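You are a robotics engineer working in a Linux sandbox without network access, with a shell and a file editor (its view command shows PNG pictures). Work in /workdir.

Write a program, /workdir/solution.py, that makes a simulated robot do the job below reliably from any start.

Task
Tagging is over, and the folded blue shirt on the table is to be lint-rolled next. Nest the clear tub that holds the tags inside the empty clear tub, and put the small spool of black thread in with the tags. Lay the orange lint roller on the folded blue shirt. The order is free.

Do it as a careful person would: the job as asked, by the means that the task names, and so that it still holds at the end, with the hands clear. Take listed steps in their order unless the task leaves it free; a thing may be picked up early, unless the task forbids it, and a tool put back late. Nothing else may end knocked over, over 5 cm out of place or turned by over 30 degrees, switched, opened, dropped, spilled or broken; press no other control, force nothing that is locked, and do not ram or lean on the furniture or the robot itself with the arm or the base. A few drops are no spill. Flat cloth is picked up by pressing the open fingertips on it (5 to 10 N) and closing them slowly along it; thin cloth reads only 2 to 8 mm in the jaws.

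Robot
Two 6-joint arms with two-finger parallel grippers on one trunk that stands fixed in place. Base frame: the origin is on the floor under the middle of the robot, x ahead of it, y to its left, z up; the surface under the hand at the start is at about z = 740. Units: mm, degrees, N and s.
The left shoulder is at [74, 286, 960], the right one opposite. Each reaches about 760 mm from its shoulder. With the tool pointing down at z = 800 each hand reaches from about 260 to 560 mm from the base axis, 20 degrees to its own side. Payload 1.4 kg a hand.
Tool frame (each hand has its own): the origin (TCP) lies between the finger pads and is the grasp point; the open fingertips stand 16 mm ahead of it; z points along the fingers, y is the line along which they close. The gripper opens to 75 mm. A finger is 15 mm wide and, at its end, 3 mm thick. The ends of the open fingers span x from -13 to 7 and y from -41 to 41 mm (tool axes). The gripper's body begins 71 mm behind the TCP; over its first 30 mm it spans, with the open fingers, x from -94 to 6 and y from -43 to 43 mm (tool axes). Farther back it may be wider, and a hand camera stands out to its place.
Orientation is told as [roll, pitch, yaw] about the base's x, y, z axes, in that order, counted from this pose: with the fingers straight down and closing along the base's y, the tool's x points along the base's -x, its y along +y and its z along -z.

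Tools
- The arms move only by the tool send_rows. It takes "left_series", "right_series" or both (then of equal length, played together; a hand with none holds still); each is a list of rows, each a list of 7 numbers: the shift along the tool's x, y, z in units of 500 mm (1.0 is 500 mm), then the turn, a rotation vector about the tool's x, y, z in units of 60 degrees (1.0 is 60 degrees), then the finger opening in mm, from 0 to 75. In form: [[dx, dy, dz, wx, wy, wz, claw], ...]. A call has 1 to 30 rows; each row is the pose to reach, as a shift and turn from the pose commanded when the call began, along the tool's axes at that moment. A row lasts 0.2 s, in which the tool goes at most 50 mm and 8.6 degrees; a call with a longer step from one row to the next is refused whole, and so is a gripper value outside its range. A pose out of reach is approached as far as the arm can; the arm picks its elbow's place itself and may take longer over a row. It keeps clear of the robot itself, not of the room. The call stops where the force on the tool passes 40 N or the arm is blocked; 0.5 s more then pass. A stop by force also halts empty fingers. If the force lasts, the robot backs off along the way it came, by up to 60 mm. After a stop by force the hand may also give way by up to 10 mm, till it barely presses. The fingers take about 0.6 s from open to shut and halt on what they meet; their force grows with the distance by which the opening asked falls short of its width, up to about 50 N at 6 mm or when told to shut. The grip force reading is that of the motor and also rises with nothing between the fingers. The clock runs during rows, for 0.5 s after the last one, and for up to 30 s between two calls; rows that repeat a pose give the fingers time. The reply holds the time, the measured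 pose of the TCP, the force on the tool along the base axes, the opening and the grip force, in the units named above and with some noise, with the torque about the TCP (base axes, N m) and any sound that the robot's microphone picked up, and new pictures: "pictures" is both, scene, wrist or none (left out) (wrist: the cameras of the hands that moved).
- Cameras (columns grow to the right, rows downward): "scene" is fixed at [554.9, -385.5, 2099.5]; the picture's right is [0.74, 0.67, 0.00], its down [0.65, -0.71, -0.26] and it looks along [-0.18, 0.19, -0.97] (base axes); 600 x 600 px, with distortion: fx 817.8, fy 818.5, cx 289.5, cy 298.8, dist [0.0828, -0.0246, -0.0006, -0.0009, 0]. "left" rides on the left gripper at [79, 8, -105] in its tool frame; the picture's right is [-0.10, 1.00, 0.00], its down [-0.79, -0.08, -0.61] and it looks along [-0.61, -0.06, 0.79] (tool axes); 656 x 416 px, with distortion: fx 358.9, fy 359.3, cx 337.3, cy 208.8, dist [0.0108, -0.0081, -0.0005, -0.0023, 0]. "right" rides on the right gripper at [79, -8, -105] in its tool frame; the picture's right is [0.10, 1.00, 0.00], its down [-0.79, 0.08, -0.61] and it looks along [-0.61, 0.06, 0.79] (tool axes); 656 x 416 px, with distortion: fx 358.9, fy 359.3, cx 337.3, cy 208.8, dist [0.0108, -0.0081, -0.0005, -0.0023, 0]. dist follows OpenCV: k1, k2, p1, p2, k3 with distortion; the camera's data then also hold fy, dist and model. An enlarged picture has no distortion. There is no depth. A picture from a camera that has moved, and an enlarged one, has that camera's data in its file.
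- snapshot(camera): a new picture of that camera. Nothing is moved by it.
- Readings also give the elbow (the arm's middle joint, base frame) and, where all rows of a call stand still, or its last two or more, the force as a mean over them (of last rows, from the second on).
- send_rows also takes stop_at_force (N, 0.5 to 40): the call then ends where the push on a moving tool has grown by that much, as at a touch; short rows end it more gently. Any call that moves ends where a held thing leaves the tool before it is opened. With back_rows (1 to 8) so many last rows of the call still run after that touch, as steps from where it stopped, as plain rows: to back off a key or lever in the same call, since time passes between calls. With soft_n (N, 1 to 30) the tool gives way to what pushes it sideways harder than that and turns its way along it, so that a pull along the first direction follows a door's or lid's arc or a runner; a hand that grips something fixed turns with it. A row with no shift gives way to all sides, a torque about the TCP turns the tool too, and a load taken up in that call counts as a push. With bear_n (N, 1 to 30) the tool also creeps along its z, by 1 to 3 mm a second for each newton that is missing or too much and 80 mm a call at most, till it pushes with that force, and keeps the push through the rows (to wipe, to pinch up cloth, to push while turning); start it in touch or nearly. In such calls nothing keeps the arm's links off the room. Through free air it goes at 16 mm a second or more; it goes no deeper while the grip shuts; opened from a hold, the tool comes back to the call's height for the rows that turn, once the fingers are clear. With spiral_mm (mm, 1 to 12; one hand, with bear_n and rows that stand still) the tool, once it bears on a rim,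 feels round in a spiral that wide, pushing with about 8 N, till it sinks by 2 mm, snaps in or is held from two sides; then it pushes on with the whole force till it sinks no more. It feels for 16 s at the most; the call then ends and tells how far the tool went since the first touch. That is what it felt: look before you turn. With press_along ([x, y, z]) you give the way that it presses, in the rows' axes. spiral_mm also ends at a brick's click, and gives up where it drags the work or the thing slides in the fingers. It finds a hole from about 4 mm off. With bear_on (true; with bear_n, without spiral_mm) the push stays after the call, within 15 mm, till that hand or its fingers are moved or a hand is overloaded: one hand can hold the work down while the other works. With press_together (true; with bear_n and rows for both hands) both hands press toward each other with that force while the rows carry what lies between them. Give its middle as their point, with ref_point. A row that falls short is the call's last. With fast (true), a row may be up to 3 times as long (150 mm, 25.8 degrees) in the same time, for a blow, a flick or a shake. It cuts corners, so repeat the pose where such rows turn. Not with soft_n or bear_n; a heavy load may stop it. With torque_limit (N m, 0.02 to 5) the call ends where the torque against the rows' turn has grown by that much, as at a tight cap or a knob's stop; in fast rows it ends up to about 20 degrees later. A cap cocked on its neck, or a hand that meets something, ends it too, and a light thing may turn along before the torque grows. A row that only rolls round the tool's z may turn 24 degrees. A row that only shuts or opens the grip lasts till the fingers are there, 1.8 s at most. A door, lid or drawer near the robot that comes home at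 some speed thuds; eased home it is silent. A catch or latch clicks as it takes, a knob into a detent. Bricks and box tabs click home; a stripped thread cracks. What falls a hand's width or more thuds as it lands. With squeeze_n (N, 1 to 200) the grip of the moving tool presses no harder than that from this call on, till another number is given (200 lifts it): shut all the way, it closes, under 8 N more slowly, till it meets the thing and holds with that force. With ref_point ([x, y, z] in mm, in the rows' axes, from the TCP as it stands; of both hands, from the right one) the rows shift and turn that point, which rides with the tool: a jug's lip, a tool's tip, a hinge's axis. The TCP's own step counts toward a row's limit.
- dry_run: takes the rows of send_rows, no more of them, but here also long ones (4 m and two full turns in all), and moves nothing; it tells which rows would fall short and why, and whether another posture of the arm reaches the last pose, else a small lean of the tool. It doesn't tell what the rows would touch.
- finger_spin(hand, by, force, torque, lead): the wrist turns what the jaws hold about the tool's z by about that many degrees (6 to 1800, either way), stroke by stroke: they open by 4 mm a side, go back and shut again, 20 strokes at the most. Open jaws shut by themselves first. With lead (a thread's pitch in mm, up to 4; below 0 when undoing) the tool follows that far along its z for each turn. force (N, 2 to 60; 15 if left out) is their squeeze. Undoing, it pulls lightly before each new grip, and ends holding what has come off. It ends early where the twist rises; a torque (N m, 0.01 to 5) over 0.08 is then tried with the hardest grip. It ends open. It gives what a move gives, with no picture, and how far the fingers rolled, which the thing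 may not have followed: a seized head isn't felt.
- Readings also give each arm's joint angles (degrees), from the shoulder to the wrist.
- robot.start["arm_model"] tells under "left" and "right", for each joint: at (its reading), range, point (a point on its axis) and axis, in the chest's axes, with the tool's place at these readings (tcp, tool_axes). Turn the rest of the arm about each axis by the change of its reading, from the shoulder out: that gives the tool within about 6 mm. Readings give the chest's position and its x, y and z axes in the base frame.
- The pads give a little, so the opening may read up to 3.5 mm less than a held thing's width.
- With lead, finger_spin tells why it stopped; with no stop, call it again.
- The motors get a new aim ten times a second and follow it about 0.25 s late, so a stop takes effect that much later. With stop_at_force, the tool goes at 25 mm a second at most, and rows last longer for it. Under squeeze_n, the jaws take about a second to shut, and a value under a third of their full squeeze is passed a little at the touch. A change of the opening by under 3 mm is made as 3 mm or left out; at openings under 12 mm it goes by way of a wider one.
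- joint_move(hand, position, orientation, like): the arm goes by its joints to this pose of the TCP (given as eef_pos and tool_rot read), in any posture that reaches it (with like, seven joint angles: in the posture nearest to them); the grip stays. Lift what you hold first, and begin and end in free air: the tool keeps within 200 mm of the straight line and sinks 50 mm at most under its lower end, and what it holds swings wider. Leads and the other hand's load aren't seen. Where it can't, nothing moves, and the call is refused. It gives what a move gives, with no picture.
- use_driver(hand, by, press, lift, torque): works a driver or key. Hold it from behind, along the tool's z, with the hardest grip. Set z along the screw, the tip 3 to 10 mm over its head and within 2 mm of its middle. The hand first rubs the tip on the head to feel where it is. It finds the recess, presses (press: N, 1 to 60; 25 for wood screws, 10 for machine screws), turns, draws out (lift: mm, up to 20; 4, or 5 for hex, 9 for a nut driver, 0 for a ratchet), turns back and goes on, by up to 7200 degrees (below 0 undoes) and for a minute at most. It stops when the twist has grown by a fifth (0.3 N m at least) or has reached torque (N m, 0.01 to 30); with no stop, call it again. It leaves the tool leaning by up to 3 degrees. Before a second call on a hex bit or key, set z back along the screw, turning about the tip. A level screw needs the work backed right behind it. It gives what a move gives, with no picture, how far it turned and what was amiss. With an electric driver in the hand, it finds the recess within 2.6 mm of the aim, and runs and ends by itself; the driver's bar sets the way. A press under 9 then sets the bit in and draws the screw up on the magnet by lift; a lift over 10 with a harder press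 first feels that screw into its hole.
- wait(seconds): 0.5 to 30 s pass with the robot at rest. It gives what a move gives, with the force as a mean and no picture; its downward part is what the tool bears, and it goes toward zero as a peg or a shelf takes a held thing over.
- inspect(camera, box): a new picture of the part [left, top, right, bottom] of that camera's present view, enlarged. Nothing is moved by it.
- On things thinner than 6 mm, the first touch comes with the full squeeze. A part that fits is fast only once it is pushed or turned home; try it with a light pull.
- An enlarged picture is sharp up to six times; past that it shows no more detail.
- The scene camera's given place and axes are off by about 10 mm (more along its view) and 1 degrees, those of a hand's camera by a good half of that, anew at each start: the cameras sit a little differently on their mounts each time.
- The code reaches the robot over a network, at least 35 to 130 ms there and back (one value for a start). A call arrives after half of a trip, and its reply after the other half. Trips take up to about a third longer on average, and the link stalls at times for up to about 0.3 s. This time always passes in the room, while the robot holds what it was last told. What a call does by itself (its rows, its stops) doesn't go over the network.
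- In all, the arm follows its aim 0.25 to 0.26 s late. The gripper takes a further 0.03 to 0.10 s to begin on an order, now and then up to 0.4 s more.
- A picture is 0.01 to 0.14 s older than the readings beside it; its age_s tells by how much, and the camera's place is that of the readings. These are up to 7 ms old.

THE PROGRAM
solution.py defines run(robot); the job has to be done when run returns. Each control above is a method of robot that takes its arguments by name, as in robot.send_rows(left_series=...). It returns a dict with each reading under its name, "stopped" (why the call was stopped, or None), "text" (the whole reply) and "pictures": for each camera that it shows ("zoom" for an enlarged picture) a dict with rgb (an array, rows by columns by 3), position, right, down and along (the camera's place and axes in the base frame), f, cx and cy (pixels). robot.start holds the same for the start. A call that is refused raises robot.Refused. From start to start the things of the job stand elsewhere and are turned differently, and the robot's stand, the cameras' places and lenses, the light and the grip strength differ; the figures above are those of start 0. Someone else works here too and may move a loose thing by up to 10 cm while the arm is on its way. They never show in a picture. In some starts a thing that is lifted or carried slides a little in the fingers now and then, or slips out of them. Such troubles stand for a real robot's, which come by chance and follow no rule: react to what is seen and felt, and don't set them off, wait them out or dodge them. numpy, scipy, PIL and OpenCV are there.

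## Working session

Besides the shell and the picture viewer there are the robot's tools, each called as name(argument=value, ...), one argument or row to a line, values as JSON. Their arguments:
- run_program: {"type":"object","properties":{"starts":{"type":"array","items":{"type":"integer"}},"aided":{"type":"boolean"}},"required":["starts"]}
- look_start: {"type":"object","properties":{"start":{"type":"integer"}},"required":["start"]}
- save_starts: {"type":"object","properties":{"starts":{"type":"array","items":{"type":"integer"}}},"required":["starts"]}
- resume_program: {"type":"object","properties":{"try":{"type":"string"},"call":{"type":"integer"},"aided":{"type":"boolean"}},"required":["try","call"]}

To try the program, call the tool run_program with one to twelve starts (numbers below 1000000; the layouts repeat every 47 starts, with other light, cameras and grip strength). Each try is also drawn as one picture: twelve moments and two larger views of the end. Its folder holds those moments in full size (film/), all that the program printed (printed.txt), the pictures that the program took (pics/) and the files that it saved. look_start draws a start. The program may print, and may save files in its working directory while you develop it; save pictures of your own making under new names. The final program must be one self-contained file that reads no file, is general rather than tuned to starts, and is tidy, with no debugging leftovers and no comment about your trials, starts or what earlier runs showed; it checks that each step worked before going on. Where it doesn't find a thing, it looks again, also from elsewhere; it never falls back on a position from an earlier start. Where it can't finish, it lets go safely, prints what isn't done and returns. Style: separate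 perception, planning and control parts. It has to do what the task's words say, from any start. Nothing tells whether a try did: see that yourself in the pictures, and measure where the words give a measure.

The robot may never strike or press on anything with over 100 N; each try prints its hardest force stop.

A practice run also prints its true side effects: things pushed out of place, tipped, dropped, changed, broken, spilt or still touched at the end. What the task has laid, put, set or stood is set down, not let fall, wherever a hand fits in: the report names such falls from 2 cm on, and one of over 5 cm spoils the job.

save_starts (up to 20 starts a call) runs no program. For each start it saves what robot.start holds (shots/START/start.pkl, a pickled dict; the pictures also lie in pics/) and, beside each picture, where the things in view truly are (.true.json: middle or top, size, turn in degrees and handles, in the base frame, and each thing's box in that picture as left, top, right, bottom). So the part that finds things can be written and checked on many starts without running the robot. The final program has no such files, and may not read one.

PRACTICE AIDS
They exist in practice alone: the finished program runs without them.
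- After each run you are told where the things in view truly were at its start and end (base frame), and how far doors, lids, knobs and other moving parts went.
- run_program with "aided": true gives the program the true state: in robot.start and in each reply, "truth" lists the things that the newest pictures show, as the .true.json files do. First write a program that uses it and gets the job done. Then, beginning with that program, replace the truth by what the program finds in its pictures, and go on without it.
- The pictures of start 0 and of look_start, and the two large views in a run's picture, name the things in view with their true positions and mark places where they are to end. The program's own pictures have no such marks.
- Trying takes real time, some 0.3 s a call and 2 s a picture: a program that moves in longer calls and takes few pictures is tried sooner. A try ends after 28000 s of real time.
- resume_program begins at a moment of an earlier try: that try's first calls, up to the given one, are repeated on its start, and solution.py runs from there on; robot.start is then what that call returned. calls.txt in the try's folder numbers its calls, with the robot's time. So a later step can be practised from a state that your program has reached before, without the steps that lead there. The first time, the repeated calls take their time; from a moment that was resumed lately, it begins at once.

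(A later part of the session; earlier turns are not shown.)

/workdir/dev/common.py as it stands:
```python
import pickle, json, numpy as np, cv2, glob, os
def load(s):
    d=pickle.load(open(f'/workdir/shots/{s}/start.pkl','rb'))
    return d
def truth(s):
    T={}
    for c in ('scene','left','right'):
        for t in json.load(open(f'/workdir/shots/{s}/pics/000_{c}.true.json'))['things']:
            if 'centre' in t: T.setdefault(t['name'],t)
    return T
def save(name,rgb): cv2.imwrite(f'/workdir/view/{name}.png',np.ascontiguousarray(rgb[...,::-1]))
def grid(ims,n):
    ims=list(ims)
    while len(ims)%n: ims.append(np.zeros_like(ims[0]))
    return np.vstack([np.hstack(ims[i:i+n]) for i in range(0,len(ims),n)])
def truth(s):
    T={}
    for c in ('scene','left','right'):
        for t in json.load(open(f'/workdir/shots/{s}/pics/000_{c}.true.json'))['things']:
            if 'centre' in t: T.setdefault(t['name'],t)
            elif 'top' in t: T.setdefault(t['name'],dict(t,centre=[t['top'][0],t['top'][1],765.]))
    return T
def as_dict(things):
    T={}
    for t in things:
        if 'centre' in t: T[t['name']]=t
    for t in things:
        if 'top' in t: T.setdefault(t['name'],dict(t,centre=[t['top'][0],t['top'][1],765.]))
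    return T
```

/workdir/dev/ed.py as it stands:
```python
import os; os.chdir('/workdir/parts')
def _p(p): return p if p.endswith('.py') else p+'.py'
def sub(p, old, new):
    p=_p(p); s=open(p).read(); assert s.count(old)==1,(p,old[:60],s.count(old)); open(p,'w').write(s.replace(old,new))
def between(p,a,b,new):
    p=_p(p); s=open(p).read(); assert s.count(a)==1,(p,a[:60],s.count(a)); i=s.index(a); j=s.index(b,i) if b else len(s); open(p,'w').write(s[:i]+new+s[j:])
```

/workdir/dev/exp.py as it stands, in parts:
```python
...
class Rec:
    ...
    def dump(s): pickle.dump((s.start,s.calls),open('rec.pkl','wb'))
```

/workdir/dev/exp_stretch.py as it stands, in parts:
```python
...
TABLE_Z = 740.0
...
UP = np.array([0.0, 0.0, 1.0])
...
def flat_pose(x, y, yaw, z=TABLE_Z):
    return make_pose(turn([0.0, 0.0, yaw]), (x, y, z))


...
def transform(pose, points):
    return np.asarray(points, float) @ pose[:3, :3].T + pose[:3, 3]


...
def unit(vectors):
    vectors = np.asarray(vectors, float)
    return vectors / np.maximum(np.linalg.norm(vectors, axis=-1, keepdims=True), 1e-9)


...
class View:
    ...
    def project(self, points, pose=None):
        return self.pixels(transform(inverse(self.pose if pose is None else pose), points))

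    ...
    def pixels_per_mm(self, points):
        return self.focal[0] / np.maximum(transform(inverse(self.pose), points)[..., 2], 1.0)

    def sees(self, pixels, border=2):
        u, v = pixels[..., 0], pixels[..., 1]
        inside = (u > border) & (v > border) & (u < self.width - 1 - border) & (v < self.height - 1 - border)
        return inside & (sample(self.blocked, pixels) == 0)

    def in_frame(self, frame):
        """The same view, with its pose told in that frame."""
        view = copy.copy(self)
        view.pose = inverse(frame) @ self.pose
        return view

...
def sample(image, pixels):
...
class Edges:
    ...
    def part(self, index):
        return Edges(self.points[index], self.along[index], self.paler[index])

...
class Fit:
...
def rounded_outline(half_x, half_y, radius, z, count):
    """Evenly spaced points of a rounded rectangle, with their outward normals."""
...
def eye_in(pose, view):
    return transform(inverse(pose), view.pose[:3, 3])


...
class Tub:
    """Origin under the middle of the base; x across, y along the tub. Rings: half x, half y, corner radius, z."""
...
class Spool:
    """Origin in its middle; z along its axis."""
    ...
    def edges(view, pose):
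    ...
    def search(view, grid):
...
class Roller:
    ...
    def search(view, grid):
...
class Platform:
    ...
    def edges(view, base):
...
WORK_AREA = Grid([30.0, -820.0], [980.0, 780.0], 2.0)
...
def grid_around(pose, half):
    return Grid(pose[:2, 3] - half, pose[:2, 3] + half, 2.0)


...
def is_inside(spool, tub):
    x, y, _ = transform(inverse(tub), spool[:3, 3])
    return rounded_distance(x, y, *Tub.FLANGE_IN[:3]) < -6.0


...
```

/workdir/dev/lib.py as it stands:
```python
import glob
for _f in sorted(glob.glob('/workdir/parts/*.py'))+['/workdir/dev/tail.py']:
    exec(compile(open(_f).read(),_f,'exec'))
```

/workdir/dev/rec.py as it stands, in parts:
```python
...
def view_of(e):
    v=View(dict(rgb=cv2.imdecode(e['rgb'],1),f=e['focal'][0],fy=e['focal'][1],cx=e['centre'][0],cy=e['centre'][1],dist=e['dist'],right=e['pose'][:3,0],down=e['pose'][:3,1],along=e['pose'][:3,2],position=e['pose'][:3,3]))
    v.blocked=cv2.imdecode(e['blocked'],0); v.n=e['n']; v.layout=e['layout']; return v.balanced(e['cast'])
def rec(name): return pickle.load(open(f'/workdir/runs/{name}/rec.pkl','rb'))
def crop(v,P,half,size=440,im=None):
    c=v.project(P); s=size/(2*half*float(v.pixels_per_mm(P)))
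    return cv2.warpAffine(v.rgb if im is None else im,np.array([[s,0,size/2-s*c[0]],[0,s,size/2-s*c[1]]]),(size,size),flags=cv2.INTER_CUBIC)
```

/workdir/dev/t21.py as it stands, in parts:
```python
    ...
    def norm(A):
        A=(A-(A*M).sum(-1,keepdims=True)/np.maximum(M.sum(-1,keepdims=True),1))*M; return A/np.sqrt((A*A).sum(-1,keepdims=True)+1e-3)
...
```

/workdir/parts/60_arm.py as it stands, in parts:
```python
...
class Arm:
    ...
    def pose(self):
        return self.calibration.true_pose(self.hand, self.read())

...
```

```bash
cd /workdir; sed -n '1,/^class Roller/p' parts/30_things.py; cat dev/rec.py dev/t36.py
```

```text
# ======================================================================================
# Perception: the things of the job
# ======================================================================================

def cylinder_edges(radius, low, high, eye, spacing, pale_inside=True, rims="outline"):
    """The outline of a cylinder about z as seen from `eye`, or its side lines with the rims that face the eye."""
    sign = 1.0 if pale_inside else -1.0
    bearing, spread = np.arctan2(eye[1], eye[0]), np.arccos(min(radius / max(np.hypot(*eye[:2]), 1e-6), 1.0))
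    parts = []
    for angle in (bearing - spread, bearing + spread) if spread > 0 and high - low > 2 * spacing else ():
        outward = np.array([np.cos(angle), np.sin(angle), 0.0])
        parts.append(line_edges(radius * outward + np.outer([low + 1, high - 1], UP), -sign * outward, spacing))
    angles = np.linspace(0, 2 * np.pi, int(2 * np.pi * radius / spacing), endpoint=False)
    outward = np.stack([np.cos(angles), np.sin(angles), 0 * angles], axis=1)
    side_shows = np.abs(wrap(angles - bearing)) < spread
    for z, facing in ((low, -1.0), (high, 1.0)):
        cap_shows = facing * (eye[2] - z) > 0
        keep = {"outline": side_shows != cap_shows, "facing": side_shows, "none": side_shows & False}[rims]
        inward = np.where(side_shows[:, None], -facing * UP, -outward)
        parts.append(Edges((radius * outward + z * UP)[keep], np.cross(UP, outward)[keep], sign * inward[keep]))
    return Edges.join(parts)


def eye_in(pose, view):
    return transform(inverse(pose), view.pose[:3, 3])


def match_shape(layers, kernels, grid, half_size, yaws, count, spacing):
    """The places and turns at which kernels, given as functions of (x, y), best match the rendered layers."""
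    cells = int(half_size / grid.step)
    x, y = np.meshgrid(*[np.arange(-cells, cells + 1) * grid.step] * 2)
    best, best_yaw = np.full(layers[0].shape, -np.inf, np.float32), np.zeros(layers[0].shape)
    for yaw in yaws:
        along, across = x * np.cos(yaw) + y * np.sin(yaw), y * np.cos(yaw) - x * np.sin(yaw)
        score = sum(cv2.filter2D(layer, -1, kernel(along, across).astype(np.float32), borderType=cv2.BORDER_CONSTANT)
                    for layer, kernel in zip(layers, kernels))
        best_yaw[score > best] = yaw
        best = np.maximum(best, score)
    found = []
    for _ in range(count):
        _, score, _, cell = cv2.minMaxLoc(best)
        found.append((*grid.place(cell), best_yaw[cell[::-1]]))
        cv2.circle(best, cell, int(spacing / grid.step), -1e9, -1)
    return found


def contrast(bright, dark):
    return bright / bright.sum() - dark / dark.sum()


def rounded_distance(x, y, half_x, half_y, radius):
    dx, dy = np.abs(x) - half_x + radius, np.abs(y) - half_y + radius
    return np.hypot(np.maximum(dx, 0), np.maximum(dy, 0)) + np.minimum(np.maximum(dx, dy), 0) - radius


def level_layer(view, image, grid, z, low, high):
    """The image on the level z, scaled so that `low` to `high` becomes 0 to 1."""
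    scale = view.focal[0] / (view.pose[2, 3] - z)
    layer, seen = grid.render(view, blur(image, 0.35 * grid.step * scale), z)
    return (np.clip((layer - low) / (high - low), 0.0, 1.0) * seen).astype(np.float32)


def settle(view, image, shape, pose, shifts, turns, blur_mm, cap):
    """The pose near the given one whose edges the image bears out best."""
    edges = shape(pose)
    skip = max(1, len(edges.points) // 110)
    poses = poses_around(pose, shifts, turns)
    blur_px = max(1.0, blur_mm * float(view.pixels_per_mm(pose[:3, 3])))
    return poses[np.argmax(edge_evidence(view, image, edges.part(np.s_[::skip]), poses, blur_px, cap))]


def level_shifts(half, step):
    return lattice((half, step), (half, step), (0, 1))


def yaw_turns(half_degrees, step_degrees):
    return rad(lattice((0, 1), (0, 1), (half_degrees, step_degrees)))


class Tub:
    """Origin under the middle of the base; x across, y along the tub. Rings: half x, half y, corner radius, z."""

    FLANGE_OUT, FLANGE_IN = (62.5, 89.5, 30.9, 51.0), (58.1, 85.2, 26.2, 49.5)
    LEDGE_OUT, LEDGE_IN = (59.7, 86.8, 28.2, 36.6), (54.1, 81.2, 22.3, 35.0)
    BASE = (45.5, 72.5, 14.0, 1.0)
    HEIGHT, NESTED_RISE, TAGS_Z = 51.0, 16.0, 8.0
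    EDGES = Edges.join([ring_edges(ring, 71, pale_inside) for ring, pale_inside in
                        ((FLANGE_OUT, True), (FLANGE_IN, False), (LEDGE_OUT, True), (LEDGE_IN, False))])

    @staticmethod
    def shape(_):
        return Tub.EDGES

    @staticmethod
    def sight(eye, points):
        """For rays from the eye through the points: the layers of plastic on each, and whether it may meet the tags."""
        slope_x, slope_y = ((points[..., axis] - eye[..., axis]) / (points[..., 2] - eye[..., 2]) for axis in (0, 1))

        def inside(ring, z):
            x, y = eye[..., 0] + slope_x * (z - eye[..., 2]), eye[..., 1] + slope_y * (z - eye[..., 2])
            return 0.5 - 0.5 * np.tanh(rounded_distance(x, y, *ring[:3]) / 1.1)

        rings = (Tub.FLANGE_OUT, Tub.FLANGE_IN, Tub.LEDGE_OUT, Tub.LEDGE_IN, Tub.BASE)
        flange, mouth, ledge, throat, base = (inside(ring, ring[3]) for ring in rings)
        layers = flange - mouth + ledge - throat + 0.3 * np.maximum(np.maximum(mouth, throat), base)
        return layers, np.maximum(base, inside(Tub.BASE, 24.0)) > 0.15

    @staticmethod
    def cuts(count):
        """Rows of points across the rim, from inside to outside."""
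        rim, outward = rounded_outline(*Tub.FLANGE_OUT, count)
        return rim[:, None] + np.arange(-24.0, 20.1, 1.2)[:, None] * outward[:, None]

    @staticmethod
    def rim_agreement(view, image, poses, cuts, sights, lag):
        """How each cut across the rim of a tub at each pose bears out the sights along it, and whether it counts.

        What is compared is the change of whiteness over `lag` samples; a cut counts if it shows against the wood.
        """
        layers, tags = zip(*sights)
        pixels = view.project(placed(poses, cuts.reshape(-1, 3))).reshape(len(poses), *cuts.shape[:2], 2)
        usable, whiteness = view.sees(pixels) & (sum(tags) == 0), sample(image, pixels)
        seen, expected = ((values[..., lag:] - values[..., :-lag]) * (usable[..., lag:] & usable[..., :-lag])
                          for values in (whiteness, 1 - 0.5 ** sum(layers)))
        power = np.sum(expected ** 2, axis=-1)
        agreement = np.sum(seen * expected, axis=-1) / np.sqrt((np.sum(seen ** 2, axis=-1) + 0.02) * (power + 0.01))
        return agreement, (power > 0.3) & (whiteness[..., -1] < WOOD_WHITENESS)

    @staticmethod
    def best_match(poses, agreement, counts):
        best = np.argmax(np.sum(np.maximum(agreement, 0.0) ** 2, axis=1))
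        return Fit(poses[best], agreement[best, counts[best]].sum() / max(counts[best].sum(), 12), counts[best].mean())

    @staticmethod
    def match(view, pose, span, rises=(0.0,)):
        """The level pose near the given one at which tubs, stacked at these rises, best explain the picture."""
        image, cuts, fit = blur(view.whiteness(), 0.7), Tub.cuts(48), Fit(pose)
        for shifts, turns, lag in ((level_shifts(span, 2.5), yaw_turns(2, 2), 4),
                                   (level_shifts(3.0, 1.0), yaw_turns(3, 1), 3),
                                   (level_shifts(1.0, 0.5), yaw_turns(0.5, 0.5), 3)):
            poses, eye = poses_around(fit.pose, shifts, turns), eye_in(fit.pose, view)
            sights = [Tub.sight(eye - rise * UP, cuts - rise * UP) for rise in rises]
            fit = Tub.best_match(poses, *Tub.rim_agreement(view, image, poses, cuts, sights, lag))
        return fit

    @staticmethod
    def fit_pair(view, upper, lower, span):
        """Fits two tubs at once: one near `upper` that may lie at any slant, and one on the table near `lower`."""
        image, rim = blur(view.whiteness(), 0.7), flat_pose(0.0, 0.0, 0.0, Tub.HEIGHT)

        def varied(pose, steps):
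            poses = np.tile(pose @ rim, (len(steps), 1, 1))
            poses[:, :3, :3] = turn(steps[:, 3:]) @ pose[:3, :3]
            poses[:, :3, 3] += steps[:, :3]
            return poses @ inverse(rim)

        def agreements(steps, cuts, lag):
            pair = varied(upper, steps[:6].T), varied(lower, (ON_TABLE @ steps[6:]).T)
            frames = [np.linalg.inv(poses) for poses in pair]
            for poses in pair:
                sights = [Tub.sight(placed(frame, view.pose[None, :3, 3])[:, None].astype(np.float32),
                                    placed(frame @ poses, cuts.reshape(-1, 3)).reshape(-1, *cuts.shape).astype(np.float32))
                          for frame in frames]
                yield (poses, *Tub.rim_agreement(view, image, poses, cuts, sights, lag))

        def misfit(steps):
            return -sum(np.sum(np.maximum(part, 0.0) ** 2, axis=1) for _, part, _ in agreements(steps, Tub.cuts(24), 4))

        spans = span * np.array([1.0, 1.0, 0.8, *rad([0.8, 0.8, 0.55]), 0.45, 0.45, rad(0.3)])
        best = min((differential_evolution(misfit, np.stack([-spans, spans], axis=1), maxiter=120, tol=0.002, seed=seed,
                                           mutation=(0.4, 0.9), recombination=0.9, polish=False, updating="deferred",
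                                           vectorized=True) for seed in range(3)), key=lambda result: result.fun)
        return [Tub.best_match(*parts) for parts in agreements(best.x[:, None], Tub.cuts(48), 3)]

    @staticmethod
    def is_askew(pose):
        return tilt_of(pose) > rad(0.1)

    @staticmethod
    def fit_held(view, pose, tool):
        """Fits a tub that hangs in the fingers, where it may have swung about the pinch and slid a little."""
        image, pinch = view.blueness(), drawn_back(tool, -10.0)
        in_pinch = inverse(pinch) @ pose
        edges = Tub.EDGES.moved(in_pinch)
        poses = pinch @ np.array([make_pose(turn(swing)) for swing in rad(lattice((27, 1.5), (18, 1.5), (0, 1)))])
        best = poses[np.argmax(edge_evidence(view, image, edges.part(np.s_[::2]), poses, 2.5, 0.12))]
        freedom = np.kron(np.eye(2), tool[:3, :3]) * [0.15, 0.1, 0.15, 0.5, 0.5, 0.15]
        fit = fit_edges(view, blur(image, 0.7), lambda _: edges, best, freedom)
        return Fit(fit.pose @ in_pinch, fit.share, fit.in_view)

    @staticmethod
    def fit(view, pose, span):
        """Fits a tub that stands on the table or, if the pose is that high, in the other tub."""
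        return Tub.match(view, pose, span, (0.0, -Tub.NESTED_RISE) if pose[2, 3] > TABLE_Z + 8.0 else (0.0,))

    @staticmethod
    def seeming_height(view, pose):
        """The height at which a single tub near this pose stands by its size in the picture, or None."""
        rough = Tub.match(view, pose, 12.0)
        if rough.share < 0.5 or rough.in_view < 0.35:
            return None
        sight = view.pose[:3, 3] - raised(rough.pose, Tub.HEIGHT)[:3, 3]
        fits = [Tub.match(view, shifted(rough.pose, rise * sight / sight[2]), 2.5) for rise in np.arange(-48, 49, 6.0)]
        best = max(fits, key=lambda fit: fit.share)
        exact = fit_edges(view, blur(view.whiteness(), 0.7), Tub.shape, best.pose, UPRIGHT, (2.0, 1.5, 1.5))
        note("height", best.pose[:3, 3], best.share, best.in_view, exact.pose[2, 3], exact.share)
        return exact.pose[2, 3] if best.share > 0.88 else None

    @staticmethod
    def places(view, grid):
        """The likeliest poses of tubs on the table."""
        def band(outer, inner):
            def kernel(x, y):
                off = np.abs(rounded_distance(x, y, *((np.array(outer) + inner)[:3] / 2)))
                return contrast(np.exp(-(off / 2.5) ** 2), np.exp(-(off / 8.0) ** 2))
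            return kernel

        layers = [level_layer(view, view.whiteness(), grid, TABLE_Z + z, -0.75, -0.15) for z in (50.0, 36.0)]
        kernels = [band(Tub.FLANGE_OUT, Tub.FLANGE_IN), band(Tub.LEDGE_OUT, Tub.LEDGE_IN)]
        return [flat_pose(*place) for place in match_shape(layers, kernels, grid, 115, rad(np.arange(0, 180, 4.0)), 5, 60)]

    @staticmethod
    def dark_share(view, pose):
        """How much of the tub's floor is covered by black tags."""
        pixels = view.project(transform(pose, lattice((36, 2), (62, 2), (0, 1)) + Tub.TAGS_Z * UP))
        colours = sample(view.log_rgb, pixels)[view.sees(pixels)]
        return float(np.mean((colours[:, 0] < 4.45) & (colours[:, 2] - colours[:, 0] > -0.2))) if len(colours) else 0.0

    @staticmethod
    def body():
        return np.vstack([rounded_outline(*ring, 36)[0] for ring in (Tub.FLANGE_OUT, Tub.LEDGE_OUT, Tub.BASE)])


class Spool:
    """Origin in its middle; z along its axis."""

    RADIUS, HALF, FLANGE, THREAD, HOLE = 14.0, 21.3, 2.2, 12.2, 3.4

    @staticmethod
    def standing(x, y, floor=TABLE_Z):
        return flat_pose(x, y, 0.0, floor + Spool.HALF)

    @staticmethod
    def lying(x, y, yaw, floor=TABLE_Z):
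        return flat_pose(x, y, yaw, floor + Spool.RADIUS) @ make_pose(turn([0.0, np.pi / 2, 0.0]))

    @staticmethod
    def stands(pose):
        return abs(pose[2, 2]) > 0.7

    @staticmethod
    def edges(view, pose):
        eye, inner = eye_in(pose, view), Spool.HALF - Spool.FLANGE
        parts = [cylinder_edges(Spool.RADIUS, low, high, eye, 1.8)
                 for low, high in ((inner, Spool.HALF), (-Spool.HALF, -inner))]
        parts.append(cylinder_edges(Spool.THREAD, -inner, inner, eye, 2.5, False, "none"))
        if abs(unit(eye)[2]) > 0.5:
            parts.append(ring_edges((Spool.HOLE,) * 3 + (np.sign(eye[2]) * Spool.HALF,), 14, False))
        edges = Edges.join(parts)
        sight = edges.points[:, None] + np.arange(1.0, 60.0, 0.7)[:, None] * unit(eye - edges.points)[:, None]
        radial, axial = np.hypot(sight[..., 0], sight[..., 1]), np.abs(sight[..., 2])
        solid = (axial < Spool.HALF - 0.1) & (radial < np.where(axial > inner, Spool.RADIUS - 0.1, Spool.THREAD - 0.3))
        shows = ~solid.any(axis=1)
        return edges.part(shows)

    @staticmethod
    def fit(view, pose, span):
        def shape(at):
            return Spool.edges(view, at)

        image = view.paleness()
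        turns = yaw_turns(0, 1) if Spool.stands(pose) else yaw_turns(12, 4)
        pose = settle(view, image, shape, pose, level_shifts(span, 1.0), turns, 0.8, 0.4)
        return fit_edges(view, blur(image, 0.7), shape, pose, ON_TABLE, (2.0, 1.5, 1.5, 1.0), 0.12)

    @staticmethod
    def search(view, grid):
        def top(x, y):
            r = np.hypot(x, y)
            return contrast((r > 5) & (r < 12.5), (r > 15.5) & (r < 20)) + 0.5 * contrast((r > 5) & (r < 8), r < 3)

        def thread(x, y):
            return contrast((np.abs(x) < 17) & (np.abs(y) < 10), rounded_distance(x, y, 28, 22, 6) < 0)

        def flanges(x, y):
            return contrast((np.abs(np.abs(x) - 21) < 3) & (np.abs(y) < 12), rounded_distance(x, y, 30, 22, 6) < 0)

        pale = level_layer(view, view.paleness(), grid, TABLE_Z + 2 * Spool.HALF, 4.0, 5.3)
        poses = [Spool.standing(x, y) for x, y, _ in match_shape([pale], [top], grid, 22, [0.0], 8, 25)]
        layers = [level_layer(view, image, grid, TABLE_Z + Spool.RADIUS, *span)
                  for image, span in ((view.redness(), (4.7, 4.0)), (view.paleness(), (4.5, 5.2)))]
        places = match_shape(layers, [thread, flanges], grid, 38, rad(np.arange(0, 180, 15.0)), 6, 30)
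        poses += [Spool.lying(*place) for place in places]
        return [Spool.fit(view, pose, 6.0) for pose in poses]

    @staticmethod
    def body():
        return np.vstack([rounded_outline(*[Spool.RADIUS] * 3, z, 10)[0] for z in (-Spool.HALF, 0.0, Spool.HALF)])


class Roller:
import sys,time; sys.path.insert(0,'/workdir/dev')
from common import *
from lib import *
np.set_printoptions(precision=1,suppress=True,linewidth=200)
def draw(im,v,P,c,r=12):
    for p in v.project(P):
        if np.all(np.abs(p)<5000): cv2.circle(im,(int(p[0]*16),int(p[1]*16)),r,c,-1,cv2.LINE_AA,4)
def view_of(e):
    v=View(dict(rgb=cv2.imdecode(e['rgb'],1),f=e['focal'][0],fy=e['focal'][1],cx=e['centre'][0],cy=e['centre'][1],dist=e['dist'],right=e['pose'][:3,0],down=e['pose'][:3,1],along=e['pose'][:3,2],position=e['pose'][:3,3]))
    v.blocked=cv2.imdecode(e['blocked'],0); v.n=e['n']; v.layout=e['layout']; return v.balanced(e['cast'])
def rec(name): return pickle.load(open(f'/workdir/runs/{name}/rec.pkl','rb'))
def crop(v,P,half,size=440,im=None):
    c=v.project(P); s=size/(2*half*float(v.pixels_per_mm(P)))
    return cv2.warpAffine(v.rgb if im is None else im,np.array([[s,0,size/2-s*c[0]],[0,s,size/2-s*c[1]]]),(size,size),flags=cv2.INTER_CUBIC)
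from rec import *
import sys
for name in sys.argv[1:]:
    st,calls,LOG=rec(name); E=[e for e in LOG if e['kind']=='layout']; v=view_of(E[-1]); t=time.time(); print(name); Platform.search(view_of(E[0]))
    L=find_things(v,WORK_AREA,THINGS,{k:p for k,p in E[-2]['layout'].items() if k!='shirt'}); print([S.is_done(L) for S in STEPS],'%.1fs'%(time.time()-t))
```

```bash
cd /workdir; grep -E '^@[0-9]+ spool' runs/015_start24/log.txt | cut -c1-230 | head -20; cd dev; cat > t71.py <<'EOF'
from rec import *
st,calls,LOG=rec('015_start24')
ims=[]
for e in LOG:
    if (e['kind']=='layout' and e['n'] in (46,127)) or (e['kind']=='look' and e['n'] in (56,64,69,76)):
        v=view_of(e); c=np.array([450.,-142,770]) if e['n']<=56 else np.array([355.,137,780])
        if e['kind']=='layout':
            p=v.project(c[None])[0].astype(int); im=v.rgb[p[1]-100:p[1]+100,p[0]-130:p[0]+130]
        else: im=v.rgb
        ims.append(cv2.resize(np.clip(im,0,255).astype(np.uint8) if im.max()>2 else (np.clip(im,0,1)*255).astype(np.uint8),(560,400),interpolation=cv2.INTER_CUBIC))
save('a',grid(ims,3))
EOF
python3 t71.py
```

```text
@11 spool (([337.3 -300.6 761.3] True 0.81) ([507.6 -142.9 769.3] True 0.72) ([515.9 -147.4 762.0] False 0.61))
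@46 spool (([448.3 -140.6 769.3] True 1.05) ([507.6 -143.0 769.3] True 0.68) ([515.8 -147.4 762.0] False 0.62))
@89 spool (([375.9 194.7 785.3] True 0.64) ([338.5 88.0 778.0] False 0.50) ([319.4 101.9 785.3] True 0.45))
@98 spool (([375.9 194.7 785.3] True 0.64) ([338.5 88.0 778.0] False 0.51) ([319.6 101.9 785.3] True 0.44))
@101 spool (([528.4 -467.8 754.0] False 0.36) ([606.3 -284.3 754.0] False 0.28) ([587.7 -281.2 761.3] True 0.21))
@104 spool (([500.6 -468.8 754.0] False 0.42) ([598.0 -277.4 761.3] True 0.38) ([602.7 -279.7 754.0] False 0.37))
@107 spool (([343.8 86.6 785.3] True 0.56) ([347.9 95.0 778.0] False 0.42) ([365.4 63.7 778.0] False 0.39))
@110 spool (([370.7 87.7 778.0] False 0.43) ([336.5 83.2 778.0] False 0.43) ([306.8 116.9 778.0] False 0.41))
@113 spool (([527.6 -479.7 754.0] False 0.40) ([507.3 -572.0 754.0] False 0.40) ([398.6 -624.5 754.0] False 0.36))
@116 spool (([549.5 -715.3 761.3] True 0.32) ([534.8 -482.4 754.0] False 0.32) ([384.1 -545.8 754.0] False 0.27))
@120 spool (([312.5 120.6 785.3] True 0.41) ([362.5 211.4 785.3] True 0.40) ([340.5 88.1 778.0] False 0.38))
@123 spool (([356.2 190.0 785.3] True 0.44) ([337.1 86.4 778.0] False 0.41) ([309.8 111.0 778.0] False 0.39))
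@126 spool (([356.0 84.0 778.0] False 0.44) ([495.0 -304.9 754.0] False 0.37) ([376.6 15.5 754.0] False 0.35))
@160 spool (([375.9 194.7 785.3] True 0.66) ([337.0 86.7 778.0] False 0.56) ([319.7 102.2 785.3] True 0.45))
@169 spool (([375.9 194.6 785.3] True 0.66) ([337.0 86.7 778.0] False 0.55) ([319.5 102.0 785.3] True 0.43))
@172 spool (([528.4 -467.7 754.0] False 0.41) ([543.4 -536.3 754.0] False 0.29) ([511.3 -537.2 754.0] False 0.29))
@175 spool (([474.1 -418.7 754.0] False 0.39) ([481.0 -445.7 754.0] False 0.35) ([502.0 -467.3 754.0] False 0.29))
@178 spool (([345.4 87.5 785.3] True 0.53) ([367.2 89.1 778.0] False 0.49) ([375.9 66.5 785.3] True 0.39))
@181 spool (([371.1 87.3 778.0] False 0.49) ([336.6 83.0 778.0] False 0.43) ([305.8 115.3 778.0] False 0.40))
@184 spool (([527.0 -479.0 754.0] False 0.42) ([492.7 -426.0 761.3] True 0.30) ([398.4 -623.6 754.0] False 0.29))
```

View /workdir/view/a.png

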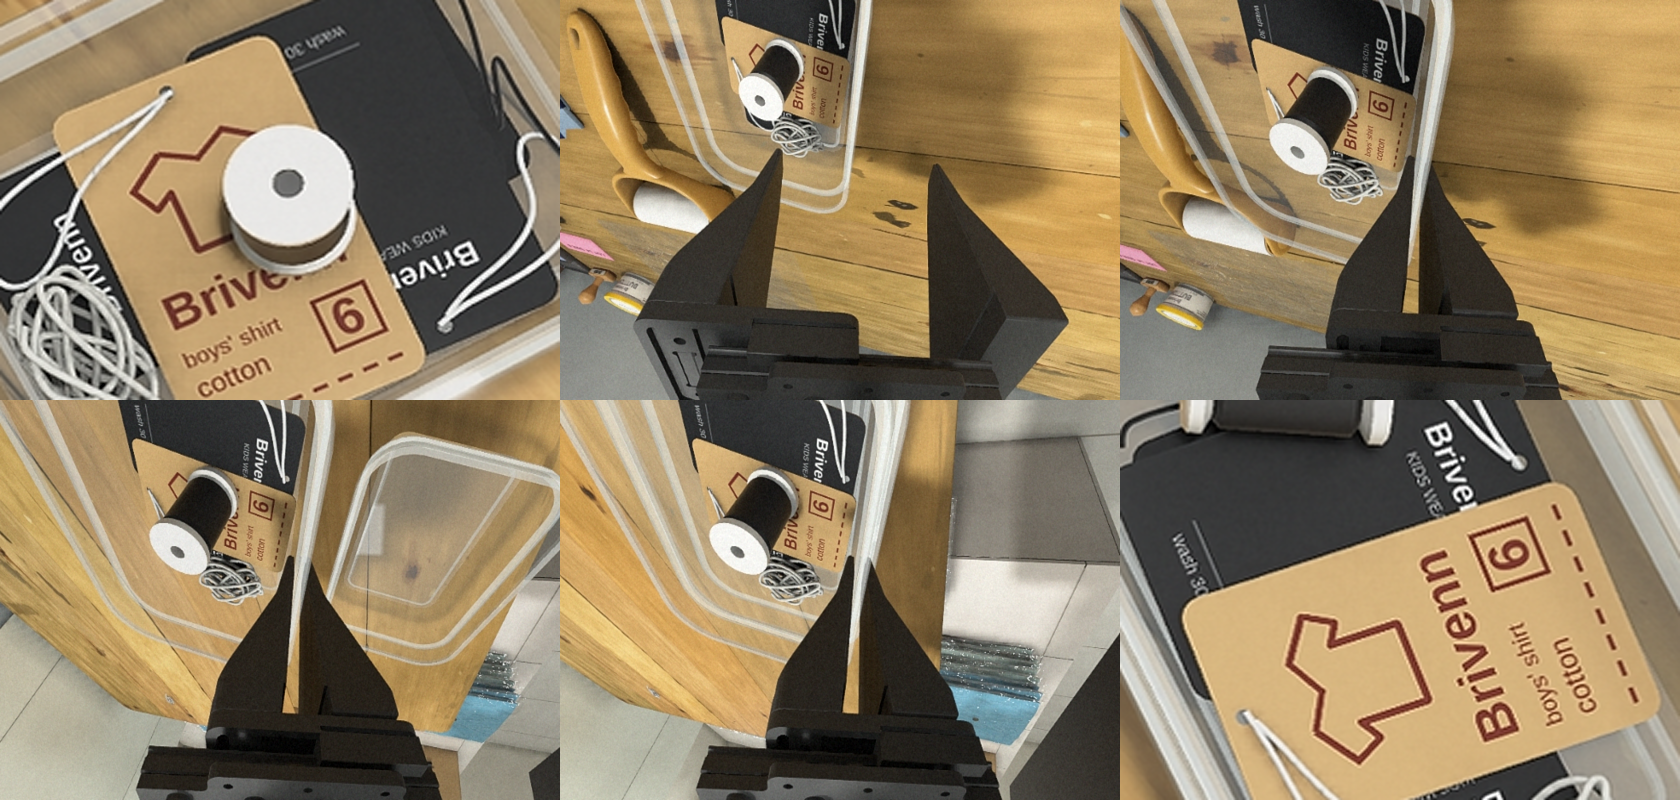

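```bash
cd /workdir; cat parts/10_camera.py; ls runs | tr '\n' ' '; cat dev/common.py
```

```text
# ======================================================================================
# Perception: pictures
# ======================================================================================

class View:
    """A picture with the lens and the pose of the camera that took it."""

    def __init__(self, picture):
        self.rgb = np.asarray(picture["rgb"])
        self.height, self.width = self.rgb.shape[:2]
        self.focal = np.array([picture["f"], picture.get("fy", picture["f"])], float)
        self.centre = np.array([picture["cx"], picture["cy"]], float)
        self.dist = np.array(picture.get("dist", np.zeros(5)), float)
        axes = np.array([picture["right"], picture["down"], picture["along"]], float).T
        self.read_pose = make_pose(Rotation.from_matrix(axes).as_matrix(), picture["position"])
        self.pose = self.read_pose
        self.blocked = np.zeros((self.height, self.width), np.uint8)
        self.log_rgb = np.log(self.rgb.astype(np.float32) + 8.0)

    def pixels(self, local):
        """Pixels of points given in the camera's own axes."""
        depth = np.maximum(local[..., 2], 1e-3)
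        x, y = np.clip(local[..., 0] / depth, -1.6, 1.6), np.clip(local[..., 1] / depth, -1.6, 1.6)
        k1, k2, p1, p2, k3 = self.dist
        r2 = np.minimum(x * x + y * y, 1.6)
        gain = 1 + r2 * (k1 + r2 * (k2 + r2 * k3))
        u = x * gain + 2 * p1 * x * y + p2 * (r2 + 2 * x * x)
        v = y * gain + 2 * p2 * x * y + p1 * (r2 + 2 * y * y)
        return np.stack([u, v], axis=-1) * self.focal + self.centre

    def project(self, points, pose=None):
        return self.pixels(transform(inverse(self.pose if pose is None else pose), points))

    def rays(self, pixels):
        """Directions, in the camera's own axes, that these pixels look along."""
        pixels = np.asarray(pixels, float)
        flat = (pixels - self.centre) / self.focal
        for _ in range(6):
            local = np.concatenate([flat, np.ones_like(flat[..., :1])], axis=-1)
            flat = flat + (pixels - self.pixels(local)) / self.focal
        return np.concatenate([flat, np.ones_like(flat[..., :1])], axis=-1)

    def on_level(self, pixels, z):
        rays = self.rays(pixels) @ self.pose[:3, :3].T
        return self.pose[:3, 3] + rays * ((z - self.pose[2, 3]) / np.minimum(rays[..., 2:], -1e-3))

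    def pixels_per_mm(self, points):
        return self.focal[0] / np.maximum(transform(inverse(self.pose), points)[..., 2], 1.0)

    def sees(self, pixels, border=2):
        u, v = pixels[..., 0], pixels[..., 1]
        inside = (u > border) & (v > border) & (u < self.width - 1 - border) & (v < self.height - 1 - border)
        return inside & (sample(self.blocked, pixels) == 0)

    def in_frame(self, frame):
        """The same view, with its pose told in that frame."""
        view = copy.copy(self)
        view.pose = inverse(frame) @ self.pose
        return view

    def balanced(self, cast):
        self.log_rgb = self.log_rgb - np.asarray(cast, np.float32)
        return self

    def whiteness(self):
        """Blue over red: high on white and clear plastic, low on wood, and little changed by shade."""
        return self.log_rgb[..., 2] - self.log_rgb[..., 0]

    def lightness(self):
        return self.log_rgb[..., :2].mean(axis=2)

    def paleness(self):
        """The weakest colour channel: high only on white."""
        return self.log_rgb.min(axis=2)

    def redness(self):
        return np.ascontiguousarray(self.log_rgb[..., 0])

    def blueness(self):
        """Clear plastic raises this over any background but white."""
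        return np.ascontiguousarray(self.log_rgb[..., 2])


def stitch(pictures):
    """One large view from enlarged parts of the same camera's picture."""
    parts = [View(picture) for picture in pictures]
    focal = np.mean([part.focal[0] for part in parts])
    spans = np.array([part.rays([[0, 0], [part.width - 1, part.height - 1]])[:, :2] * focal for part in parts])
    low, high = np.floor(spans[:, 0].min(axis=0)), np.ceil(spans[:, 1].max(axis=0))
    size = tuple(int(value) for value in high - low + 1)
    total, weights = np.zeros(size[::-1] + (3,), np.float32), np.zeros(size[::-1], np.float32)
    for part in parts:
        scale = focal / part.focal[0]
        warp = np.hstack([scale * np.eye(2), (-scale * part.centre - low)[:, None]])
        inside = np.pad(np.ones((part.height - 4, part.width - 4), np.uint8), 2)
        weight = cv2.warpAffine(cv2.distanceTransform(inside, cv2.DIST_L1, 3), warp, size)
        total += weight[..., None] * cv2.warpAffine(part.rgb.astype(np.float32), warp, size, flags=cv2.INTER_CUBIC)
        weights += weight
    rgb = np.clip(total / np.maximum(weights, 1e-6)[..., None], 0, 255).astype(np.uint8)
    whole = View(dict(pictures[0], rgb=rgb, f=focal, cx=-low[0], cy=-low[1]))
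    whole.blocked[weights < 0.5] = 1
    return whole


def sample(image, pixels):
    shape = pixels.shape[:-1]
    flat = np.asarray(pixels, np.float32).reshape(-1, 2)
    count = len(flat)
    flat = np.concatenate([flat, np.zeros((-count % 512 or 512, 2), np.float32)]).reshape(-1, 512, 2)
    values = cv2.remap(image, flat, None, cv2.INTER_LINEAR, borderMode=cv2.BORDER_REPLICATE)
    return values.reshape((-1,) + image.shape[2:])[:count].reshape(shape + image.shape[2:])


def blur(image, sigma):
    return cv2.GaussianBlur(image, (0, 0), sigma) if sigma > 0.3 else image


def masked_blur(image, mask, sigma):
    weight = mask.astype(np.float32)
    return blur(image * weight, sigma) / np.maximum(blur(weight, sigma), 1e-3)


def disc(radius):
    size = 2 * int(round(radius)) + 1
    return cv2.getStructuringElement(cv2.MORPH_ELLIPSE, (size, size))


class Grid:
    """A level raster over the table: columns run along x, rows along y."""

    def __init__(self, low, high, step):
        self.low, self.step = np.asarray(low, float), step
        self.columns, self.rows = np.ceil((np.asarray(high) - self.low) / step).astype(int)

    def points(self, z):
        x, y = np.meshgrid(np.arange(self.columns), np.arange(self.rows))
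        return np.stack([x * self.step + self.low[0], y * self.step + self.low[1], np.full(x.shape, z)], axis=-1)

    def cells(self, points):
        return (np.asarray(points)[..., :2] - self.low) / self.step

    def place(self, cells):
        return np.asarray(cells) * self.step + self.low

    def render(self, view, image, z):
        """The image as seen from straight above on the level z, and where the view shows that level."""
        pixels = view.project(self.points(z))
        return sample(image, pixels), view.sees(pixels)

003_start0 004_start0 004_start12 004_start3 004_start7 004_start9 005_start0 006_start0 007_start0 008_start0 008_start7 009_start1 009_start2 009_start3 009_start4 010_start1 010_start2 010_start3 011_start1 011_start10 011_start14 011_start3 012_start12 012_start16 012_start26 012_start31 012_start38 012_start5 012_start6 012_start9 013_start11 013_start13 013_start15 013_start17 013_start18 013_start38 013_start6 013_start8 014_start11 014_start18 014_start19 014_start20 014_start21 014_start6 015_start11 015_start17 015_start20 015_start22 015_start23 015_start24 016_start17 017_start17 018_start17 019_start21 import pickle, json, numpy as np, cv2, glob, os
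def load(s):
    d=pickle.load(open(f'/workdir/shots/{s}/start.pkl','rb'))
    return d
def truth(s):
    T={}
    for c in ('scene','left','right'):
        for t in json.load(open(f'/workdir/shots/{s}/pics/000_{c}.true.json'))['things']:
            if 'centre' in t: T.setdefault(t['name'],t)
    return T
def save(name,rgb): cv2.imwrite(f'/workdir/view/{name}.png',np.ascontiguousarray(rgb[...,::-1]))
def grid(ims,n):
    ims=list(ims)
    while len(ims)%n: ims.append(np.zeros_like(ims[0]))
    return np.vstack([np.hstack(ims[i:i+n]) for i in range(0,len(ims),n)])
def truth(s):
    T={}
    for c in ('scene','left','right'):
        for t in json.load(open(f'/workdir/shots/{s}/pics/000_{c}.true.json'))['things']:
            if 'centre' in t: T.setdefault(t['name'],t)
            elif 'top' in t: T.setdefault(t['name'],dict(t,centre=[t['top'][0],t['top'][1],765.]))
    return T
def as_dict(things):
    T={}
    for t in things:
        if 'centre' in t: T[t['name']]=t
    for t in things:
        if 'top' in t: T.setdefault(t['name'],dict(t,centre=[t['top'][0],t['top'][1],765.]))
    return T
```

```bash
cd /workdir/dev; nproc; cat > /tmp/e3.py <<'EOF'
import sys; sys.path.insert(0,'/workdir/dev')
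from ed import *
between('30_things','''        sight = edges.points[:, None] + np.arange(1.0, 60.0, 0.7)''','''    @staticmethod
    def fit(view, pose, span):
        def shape(at):
            return Spool.edges''','''        return edges.part(Spool.shows(edges.points, eye))

    @staticmethod
    def shows(points, eye):
        """Which of these points on the spool it doesn't hide itself."""
        sight = points[:, None] + np.arange(1.0, 60.0, 0.7)[:, None] * unit(eye - points)[:, None]
        radial, axial = np.hypot(sight[..., 0], sight[..., 1]), np.abs(sight[..., 2])
        widths = np.where(axial > Spool.HALF - Spool.FLANGE, Spool.RADIUS - 0.1, Spool.THREAD - 0.3)
        return ~((axial < Spool.HALF - 0.1) & (radial < widths)).any(axis=1)

    @staticmethod
    def colours(view, pose):
        """How white the most part of the flanges is in the picture, and how much darker the most part of the thread."""
        eye = eye_in(pose, view)

        def paleness(rings, facing):
            points, outward = (np.vstack(parts) for parts in zip(*(rounded_outline(r, r, r, z, 24) for r, z in rings)))
            pixels = view.project(transform(pose, points))
            keep = (np.sum(facing(points, outward) * unit(eye - points), axis=1) > 0.35) & Spool.shows(points, eye)
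            return sample(view.paleness(), pixels)[keep & view.sees(pixels)]

        ends = (-1.0, 1.0)
        white = np.concatenate([
            paleness([(r, end * Spool.HALF) for r in (6.5, 11.5) for end in ends], lambda points, _: np.sign(points) * UP),
            paleness([(Spool.RADIUS, end * (Spool.HALF - 1.1)) for end in ends], lambda _, outward: outward)])
        thread = paleness([(Spool.THREAD, z) for z in np.linspace(-15.0, 15.0, 7)], lambda _, outward: outward)
        return white, thread

''')
EOF
python3 /tmp/e3.py; cat > t72.py <<'EOF'
# all spool candidates in all recorded surveys, with colour statistics
from rec import *
import lib,glob,io,contextlib
from multiprocessing import Pool
def one(name):
    st,calls,LOG=rec(name); out=[]
    for e in LOG:
        if e['kind']!='layout' or 'tag tub' not in e['layout']: continue
        v=view_of(e); tub=e['layout']['tag tub']; floor=tub@flat_pose(0,0,0,Tub.TAGS_Z-TABLE_Z)
        fits=[(f,0) for f in Spool.search(v,WORK_AREA) if not is_inside(f.pose,tub)]
        fits+=[(Fit(floor@f.pose,f.share,f.in_view),1) for f in Spool.search(v.in_frame(floor),grid_around(np.eye(4),120.)) if is_inside(floor@f.pose,tub)]
        for f,ins in fits:
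            if f.share<0.35: continue
            w,t=Spool.colours(v,f.pose); sp=e['layout'].get('spool')
            out.append(dict(name=name,n=e['n'],pose=f.pose,share=f.share,ins=ins,stands=Spool.stands(f.pose),w=w,t=t,d=np.linalg.norm((sp-f.pose)[:2,3]) if sp is not None else -1,im=crop(v,f.pose[:3,3],40,100)))
    return out
if __name__=='__main__':
    names=[d.split('/')[-1] for d in sorted(glob.glob('/workdir/runs/0*')) if '012'<=d.split('/')[-1]<'016' and os.path.exists(d+'/rec.pkl')]
    pickle.dump(sum(Pool(2).map(one,names),[]),open('spools.pkl','wb'))
EOF
time python3 t72.py > /dev/null; cat > t73.py <<'EOF'
from rec import *
S=pickle.load(open('spools.pkl','rb'))
for s in S:
    s['w20']=np.percentile(s['w'],20) if len(s['w']) else 0; s['t80']=np.percentile(s['t'],75) if len(s['t'])>5 else np.nan
for ins in (0,1):
  for stands in (1,0):
    for true in (1,0):
        A=[s for s in S if s['ins']==ins and s['stands']==stands and (0<=s['d']<6)==true]
        if A: print('ins',ins,'stands',stands,'acc',true,len(A),*[f"{k} {np.nanpercentile([s[k] for s in A],[0,10,50,90,100]).round(2).tolist()}" for k in ('share','w20','t80')])
A=sorted([s for s in S if not(s['stands'] and 0<=s['d']<6 and s['w20']>5.1) and s['w20']>4.5],key=lambda s:-s['w20'])[:72]
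ims=[]
for s in A:
    im=cv2.resize(s['im'],(130,130)); cv2.putText(im,'%s %.2f %.2f %.1f'%('LS'[s['stands']],s['share'],s['w20'],s['t80']),(1,12),0,0.42,(255,0,0),1); cv2.putText(im,s['name'][1:3]+s['name'][9:].rjust(3)+'@%d'%s['n'],(1,125),0,0.42,(0,0,255),1); ims.append(im)
save('a',grid(ims,12))
EOF
python3 t73.py
```

```text
2
ins 0 stands 1 acc 1 28 share [0.76, 0.76, 0.84, 0.97, 1.0] w20 [5.25, 5.37, 5.42, 5.51, 5.56] t80 [3.44, 3.51, 3.7, 4.79, 4.84]
ins 0 stands 1 acc 0 2 share [0.35, 0.35, 0.35, 0.36, 0.36] w20 [4.46, 4.49, 4.61, 4.73, 4.76] t80 [nan, nan, nan, nan, nan]
ins 0 stands 0 acc 0 38 share [0.35, 0.36, 0.36, 0.39, 0.41] w20 [2.9, 4.72, 4.83, 4.85, 4.86] t80 [3.47, 3.59, 3.63, 4.82, 4.82]
ins 1 stands 1 acc 1 92 share [0.75, 0.81, 0.89, 0.99, 1.0] w20 [5.25, 5.37, 5.47, 5.56, 5.57] t80 [3.49, 3.55, 4.23, 4.71, 4.76]
ins 1 stands 1 acc 0 161 share [0.35, 0.36, 0.41, 0.5, 0.65] w20 [3.89, 4.03, 4.5, 4.79, 5.56] t80 [3.64, 3.9, 4.73, 5.1, 5.2]
ins 1 stands 0 acc 1 7 share [0.46, 0.6, 0.77, 0.79, 0.79] w20 [3.75, 3.76, 3.79, 3.81, 3.84] t80 [5.1, 5.1, 5.16, 5.26, 5.31]
ins 1 stands 0 acc 0 345 share [0.35, 0.36, 0.41, 0.5, 0.62] w20 [3.57, 3.96, 4.68, 4.87, 5.28] t80 [3.65, 4.0, 4.69, 4.95, 5.32]
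real	7m15.583s
user	13m22.375s
sys	0m22.627s
numpy/lib/_nanfunctions_impl.py:1406: RuntimeWarning: All-NaN slice encountered
  return _nanquantile_unchecked(
Traceback (most recent call last):
  File "/workdir/dev/t73.py", line 13, in <module>
    im=cv2.resize(s['im'],(130,130)); cv2.putText(im,'%s %.2f %.2f %.1f'%('LS'[s['stands']],s['share'],s['w20'],s['t80']),(1,12),0,0.42,(255,0,0),1); cv2.putText(im,s['name'][1:3]+s['name'][9:].rjust(3)+'@%d'%s['n'],(1,125),0,0.42,(0,0,255),1); ims.append(im)
                                                                          ~~~~^^^^^^^^^^^^^
TypeError: string indices must be integers, not 'numpy.bool'
```

```bash
cd /workdir/dev; sed -i "s/'LS'\[s\['stands'\]\]/'LS'[int(s['stands'])]/; s/^A=sorted(\(.*\))\[:72\]/A=[s for s in S if not s['stands'] and 0<=s['d']<6]+[s for s in S if s['name']=='015_start24' and s['n']>100 and s['ins']][:5]+sorted(\1)[:24]/" t73.py; python3 t73.py >/dev/null 2>&1
```

```text
(no output)
```

View /workdir/view/a.png

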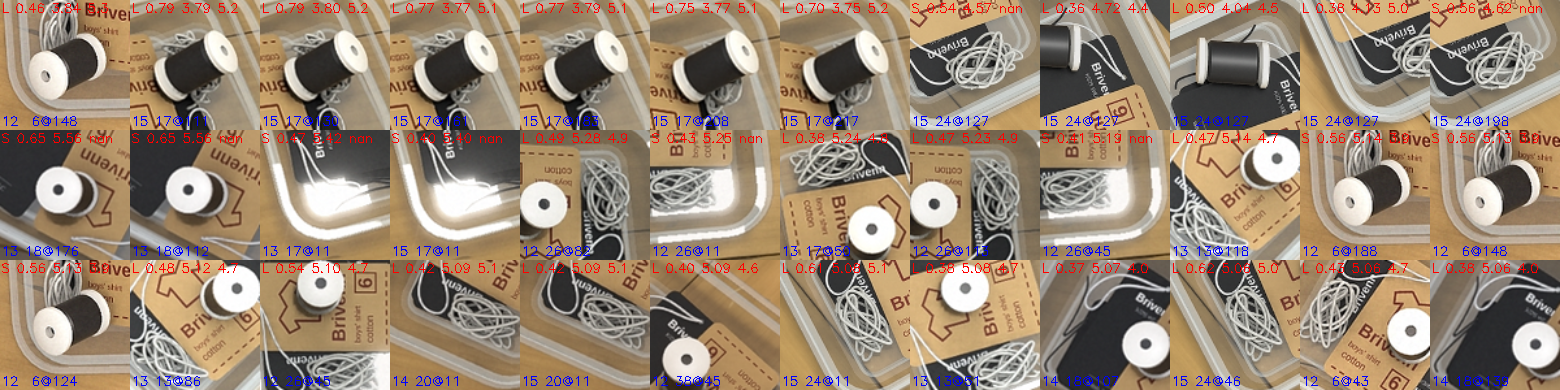

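```bash
cd /workdir/dev; cat > t74.py <<'EOF'
from rec import *
print([ (k,t.get('size')) for k,t in truth(24).items() if 'spool' in k or 'thread' in k])
S=pickle.load(open('spools.pkl','rb'))
A=[s for s in S if not s['stands'] and 0<=s['d']<6][:2]+[s for s in S if s['name']=='015_start24' and s['n']>100 and s['ins'] and not s['stands'] and s['share']>0.49][:1]
ims=[]
for s in A:
    v=view_of([e for e in rec(s['name'])[2] if e['kind']=='layout' and e['n']==s['n']][0])
    im=crop(v,s['pose'][:3,3],40,480); c=v.project(s['pose'][:3,3]); k=480/(80*float(v.pixels_per_mm(s['pose'][:3,3])))
    for p in (v.project(transform(s['pose'],Spool.edges(v,s['pose']).points))-c)*k+240: cv2.circle(im,(int(p[0]),int(p[1])),2,(255,0,0),-1)
    print(s['name'],s['pose'][:3].round(2).tolist(),s['w'].round(1),eye_in(s['pose'],v))
    ims.append(im)
save('a',grid(ims,3))
EOF
python3 t74.py
```

```text
[('thread spool', [28.0, 28.0, 43.0])]
012_start6 [[-0.11, 0.81, 0.57, 617.48], [0.35, 0.57, -0.74, -59.49], [-0.93, 0.12, -0.35, 763.99]] [5.3 5.3 5.3 5.3 5.3 5.3 5.1 3.3 3.8 3.7 3.9 3.8 3.8 3.8 3.9 3.5 4.3 5.3 5.3 5.3 5.3 5.3 5.3 5.3 5.4 5.4 5.3 5.2 5.1 5.1 5.2 5.2 3.9 3.8 3.9 3.8 3.8 3.8 3.7 4.4 5.2 5.2 5.2 5.1 5.2 5.4 5.3 5.4 4.7
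 3.8 3.9 3.9 3.8 3.8 3.7 5.1 5.  5.  5.  5.  5.  5.  5.  5. ] [-924.9    9.8 -427.5]
015_start17 [[0.03, -0.94, -0.33, 441.82], [-0.09, -0.33, 0.94, 119.38], [-1.0, -0.0, -0.1, 783.6]] [5.3 5.3 5.3 5.3 5.3 5.3 5.3 5.4 5.1 3.8 3.6 3.8 3.8 3.8 3.6 3.4 4.3 5.1 5.1 5.2 5.3 5.3 5.3 5.3 5.4 5.4 5.4 5.4 5.4 5.3 5.3 5.4 5.4 3.8 3.8 3.8 3.8 3.8 3.6 3.4 5.  5.2 5.2 5.  5.2 5.2 5.3 5.4 5.4
 3.3 3.8 3.8 3.8 3.7 3.7 3.6 4.7 5.3 5.4 5.4 5.4 5.4 5.4 5.4 5.3 5.3] [-967.2 -164.  -480.2]
015_start24 [[0.0, 0.71, 0.71, 338.44], [-0.0, 0.71, -0.71, 88.05], [-1.0, 0.0, 0.0, 778.0]] [4.1 4.  4.  4.  4.  4.  4.9 4.9 4.9 3.9 5.  5.1 5.2 5.2 5.2 5.2 5.2 5.3] [-1037.3   115.3   171.2]
```

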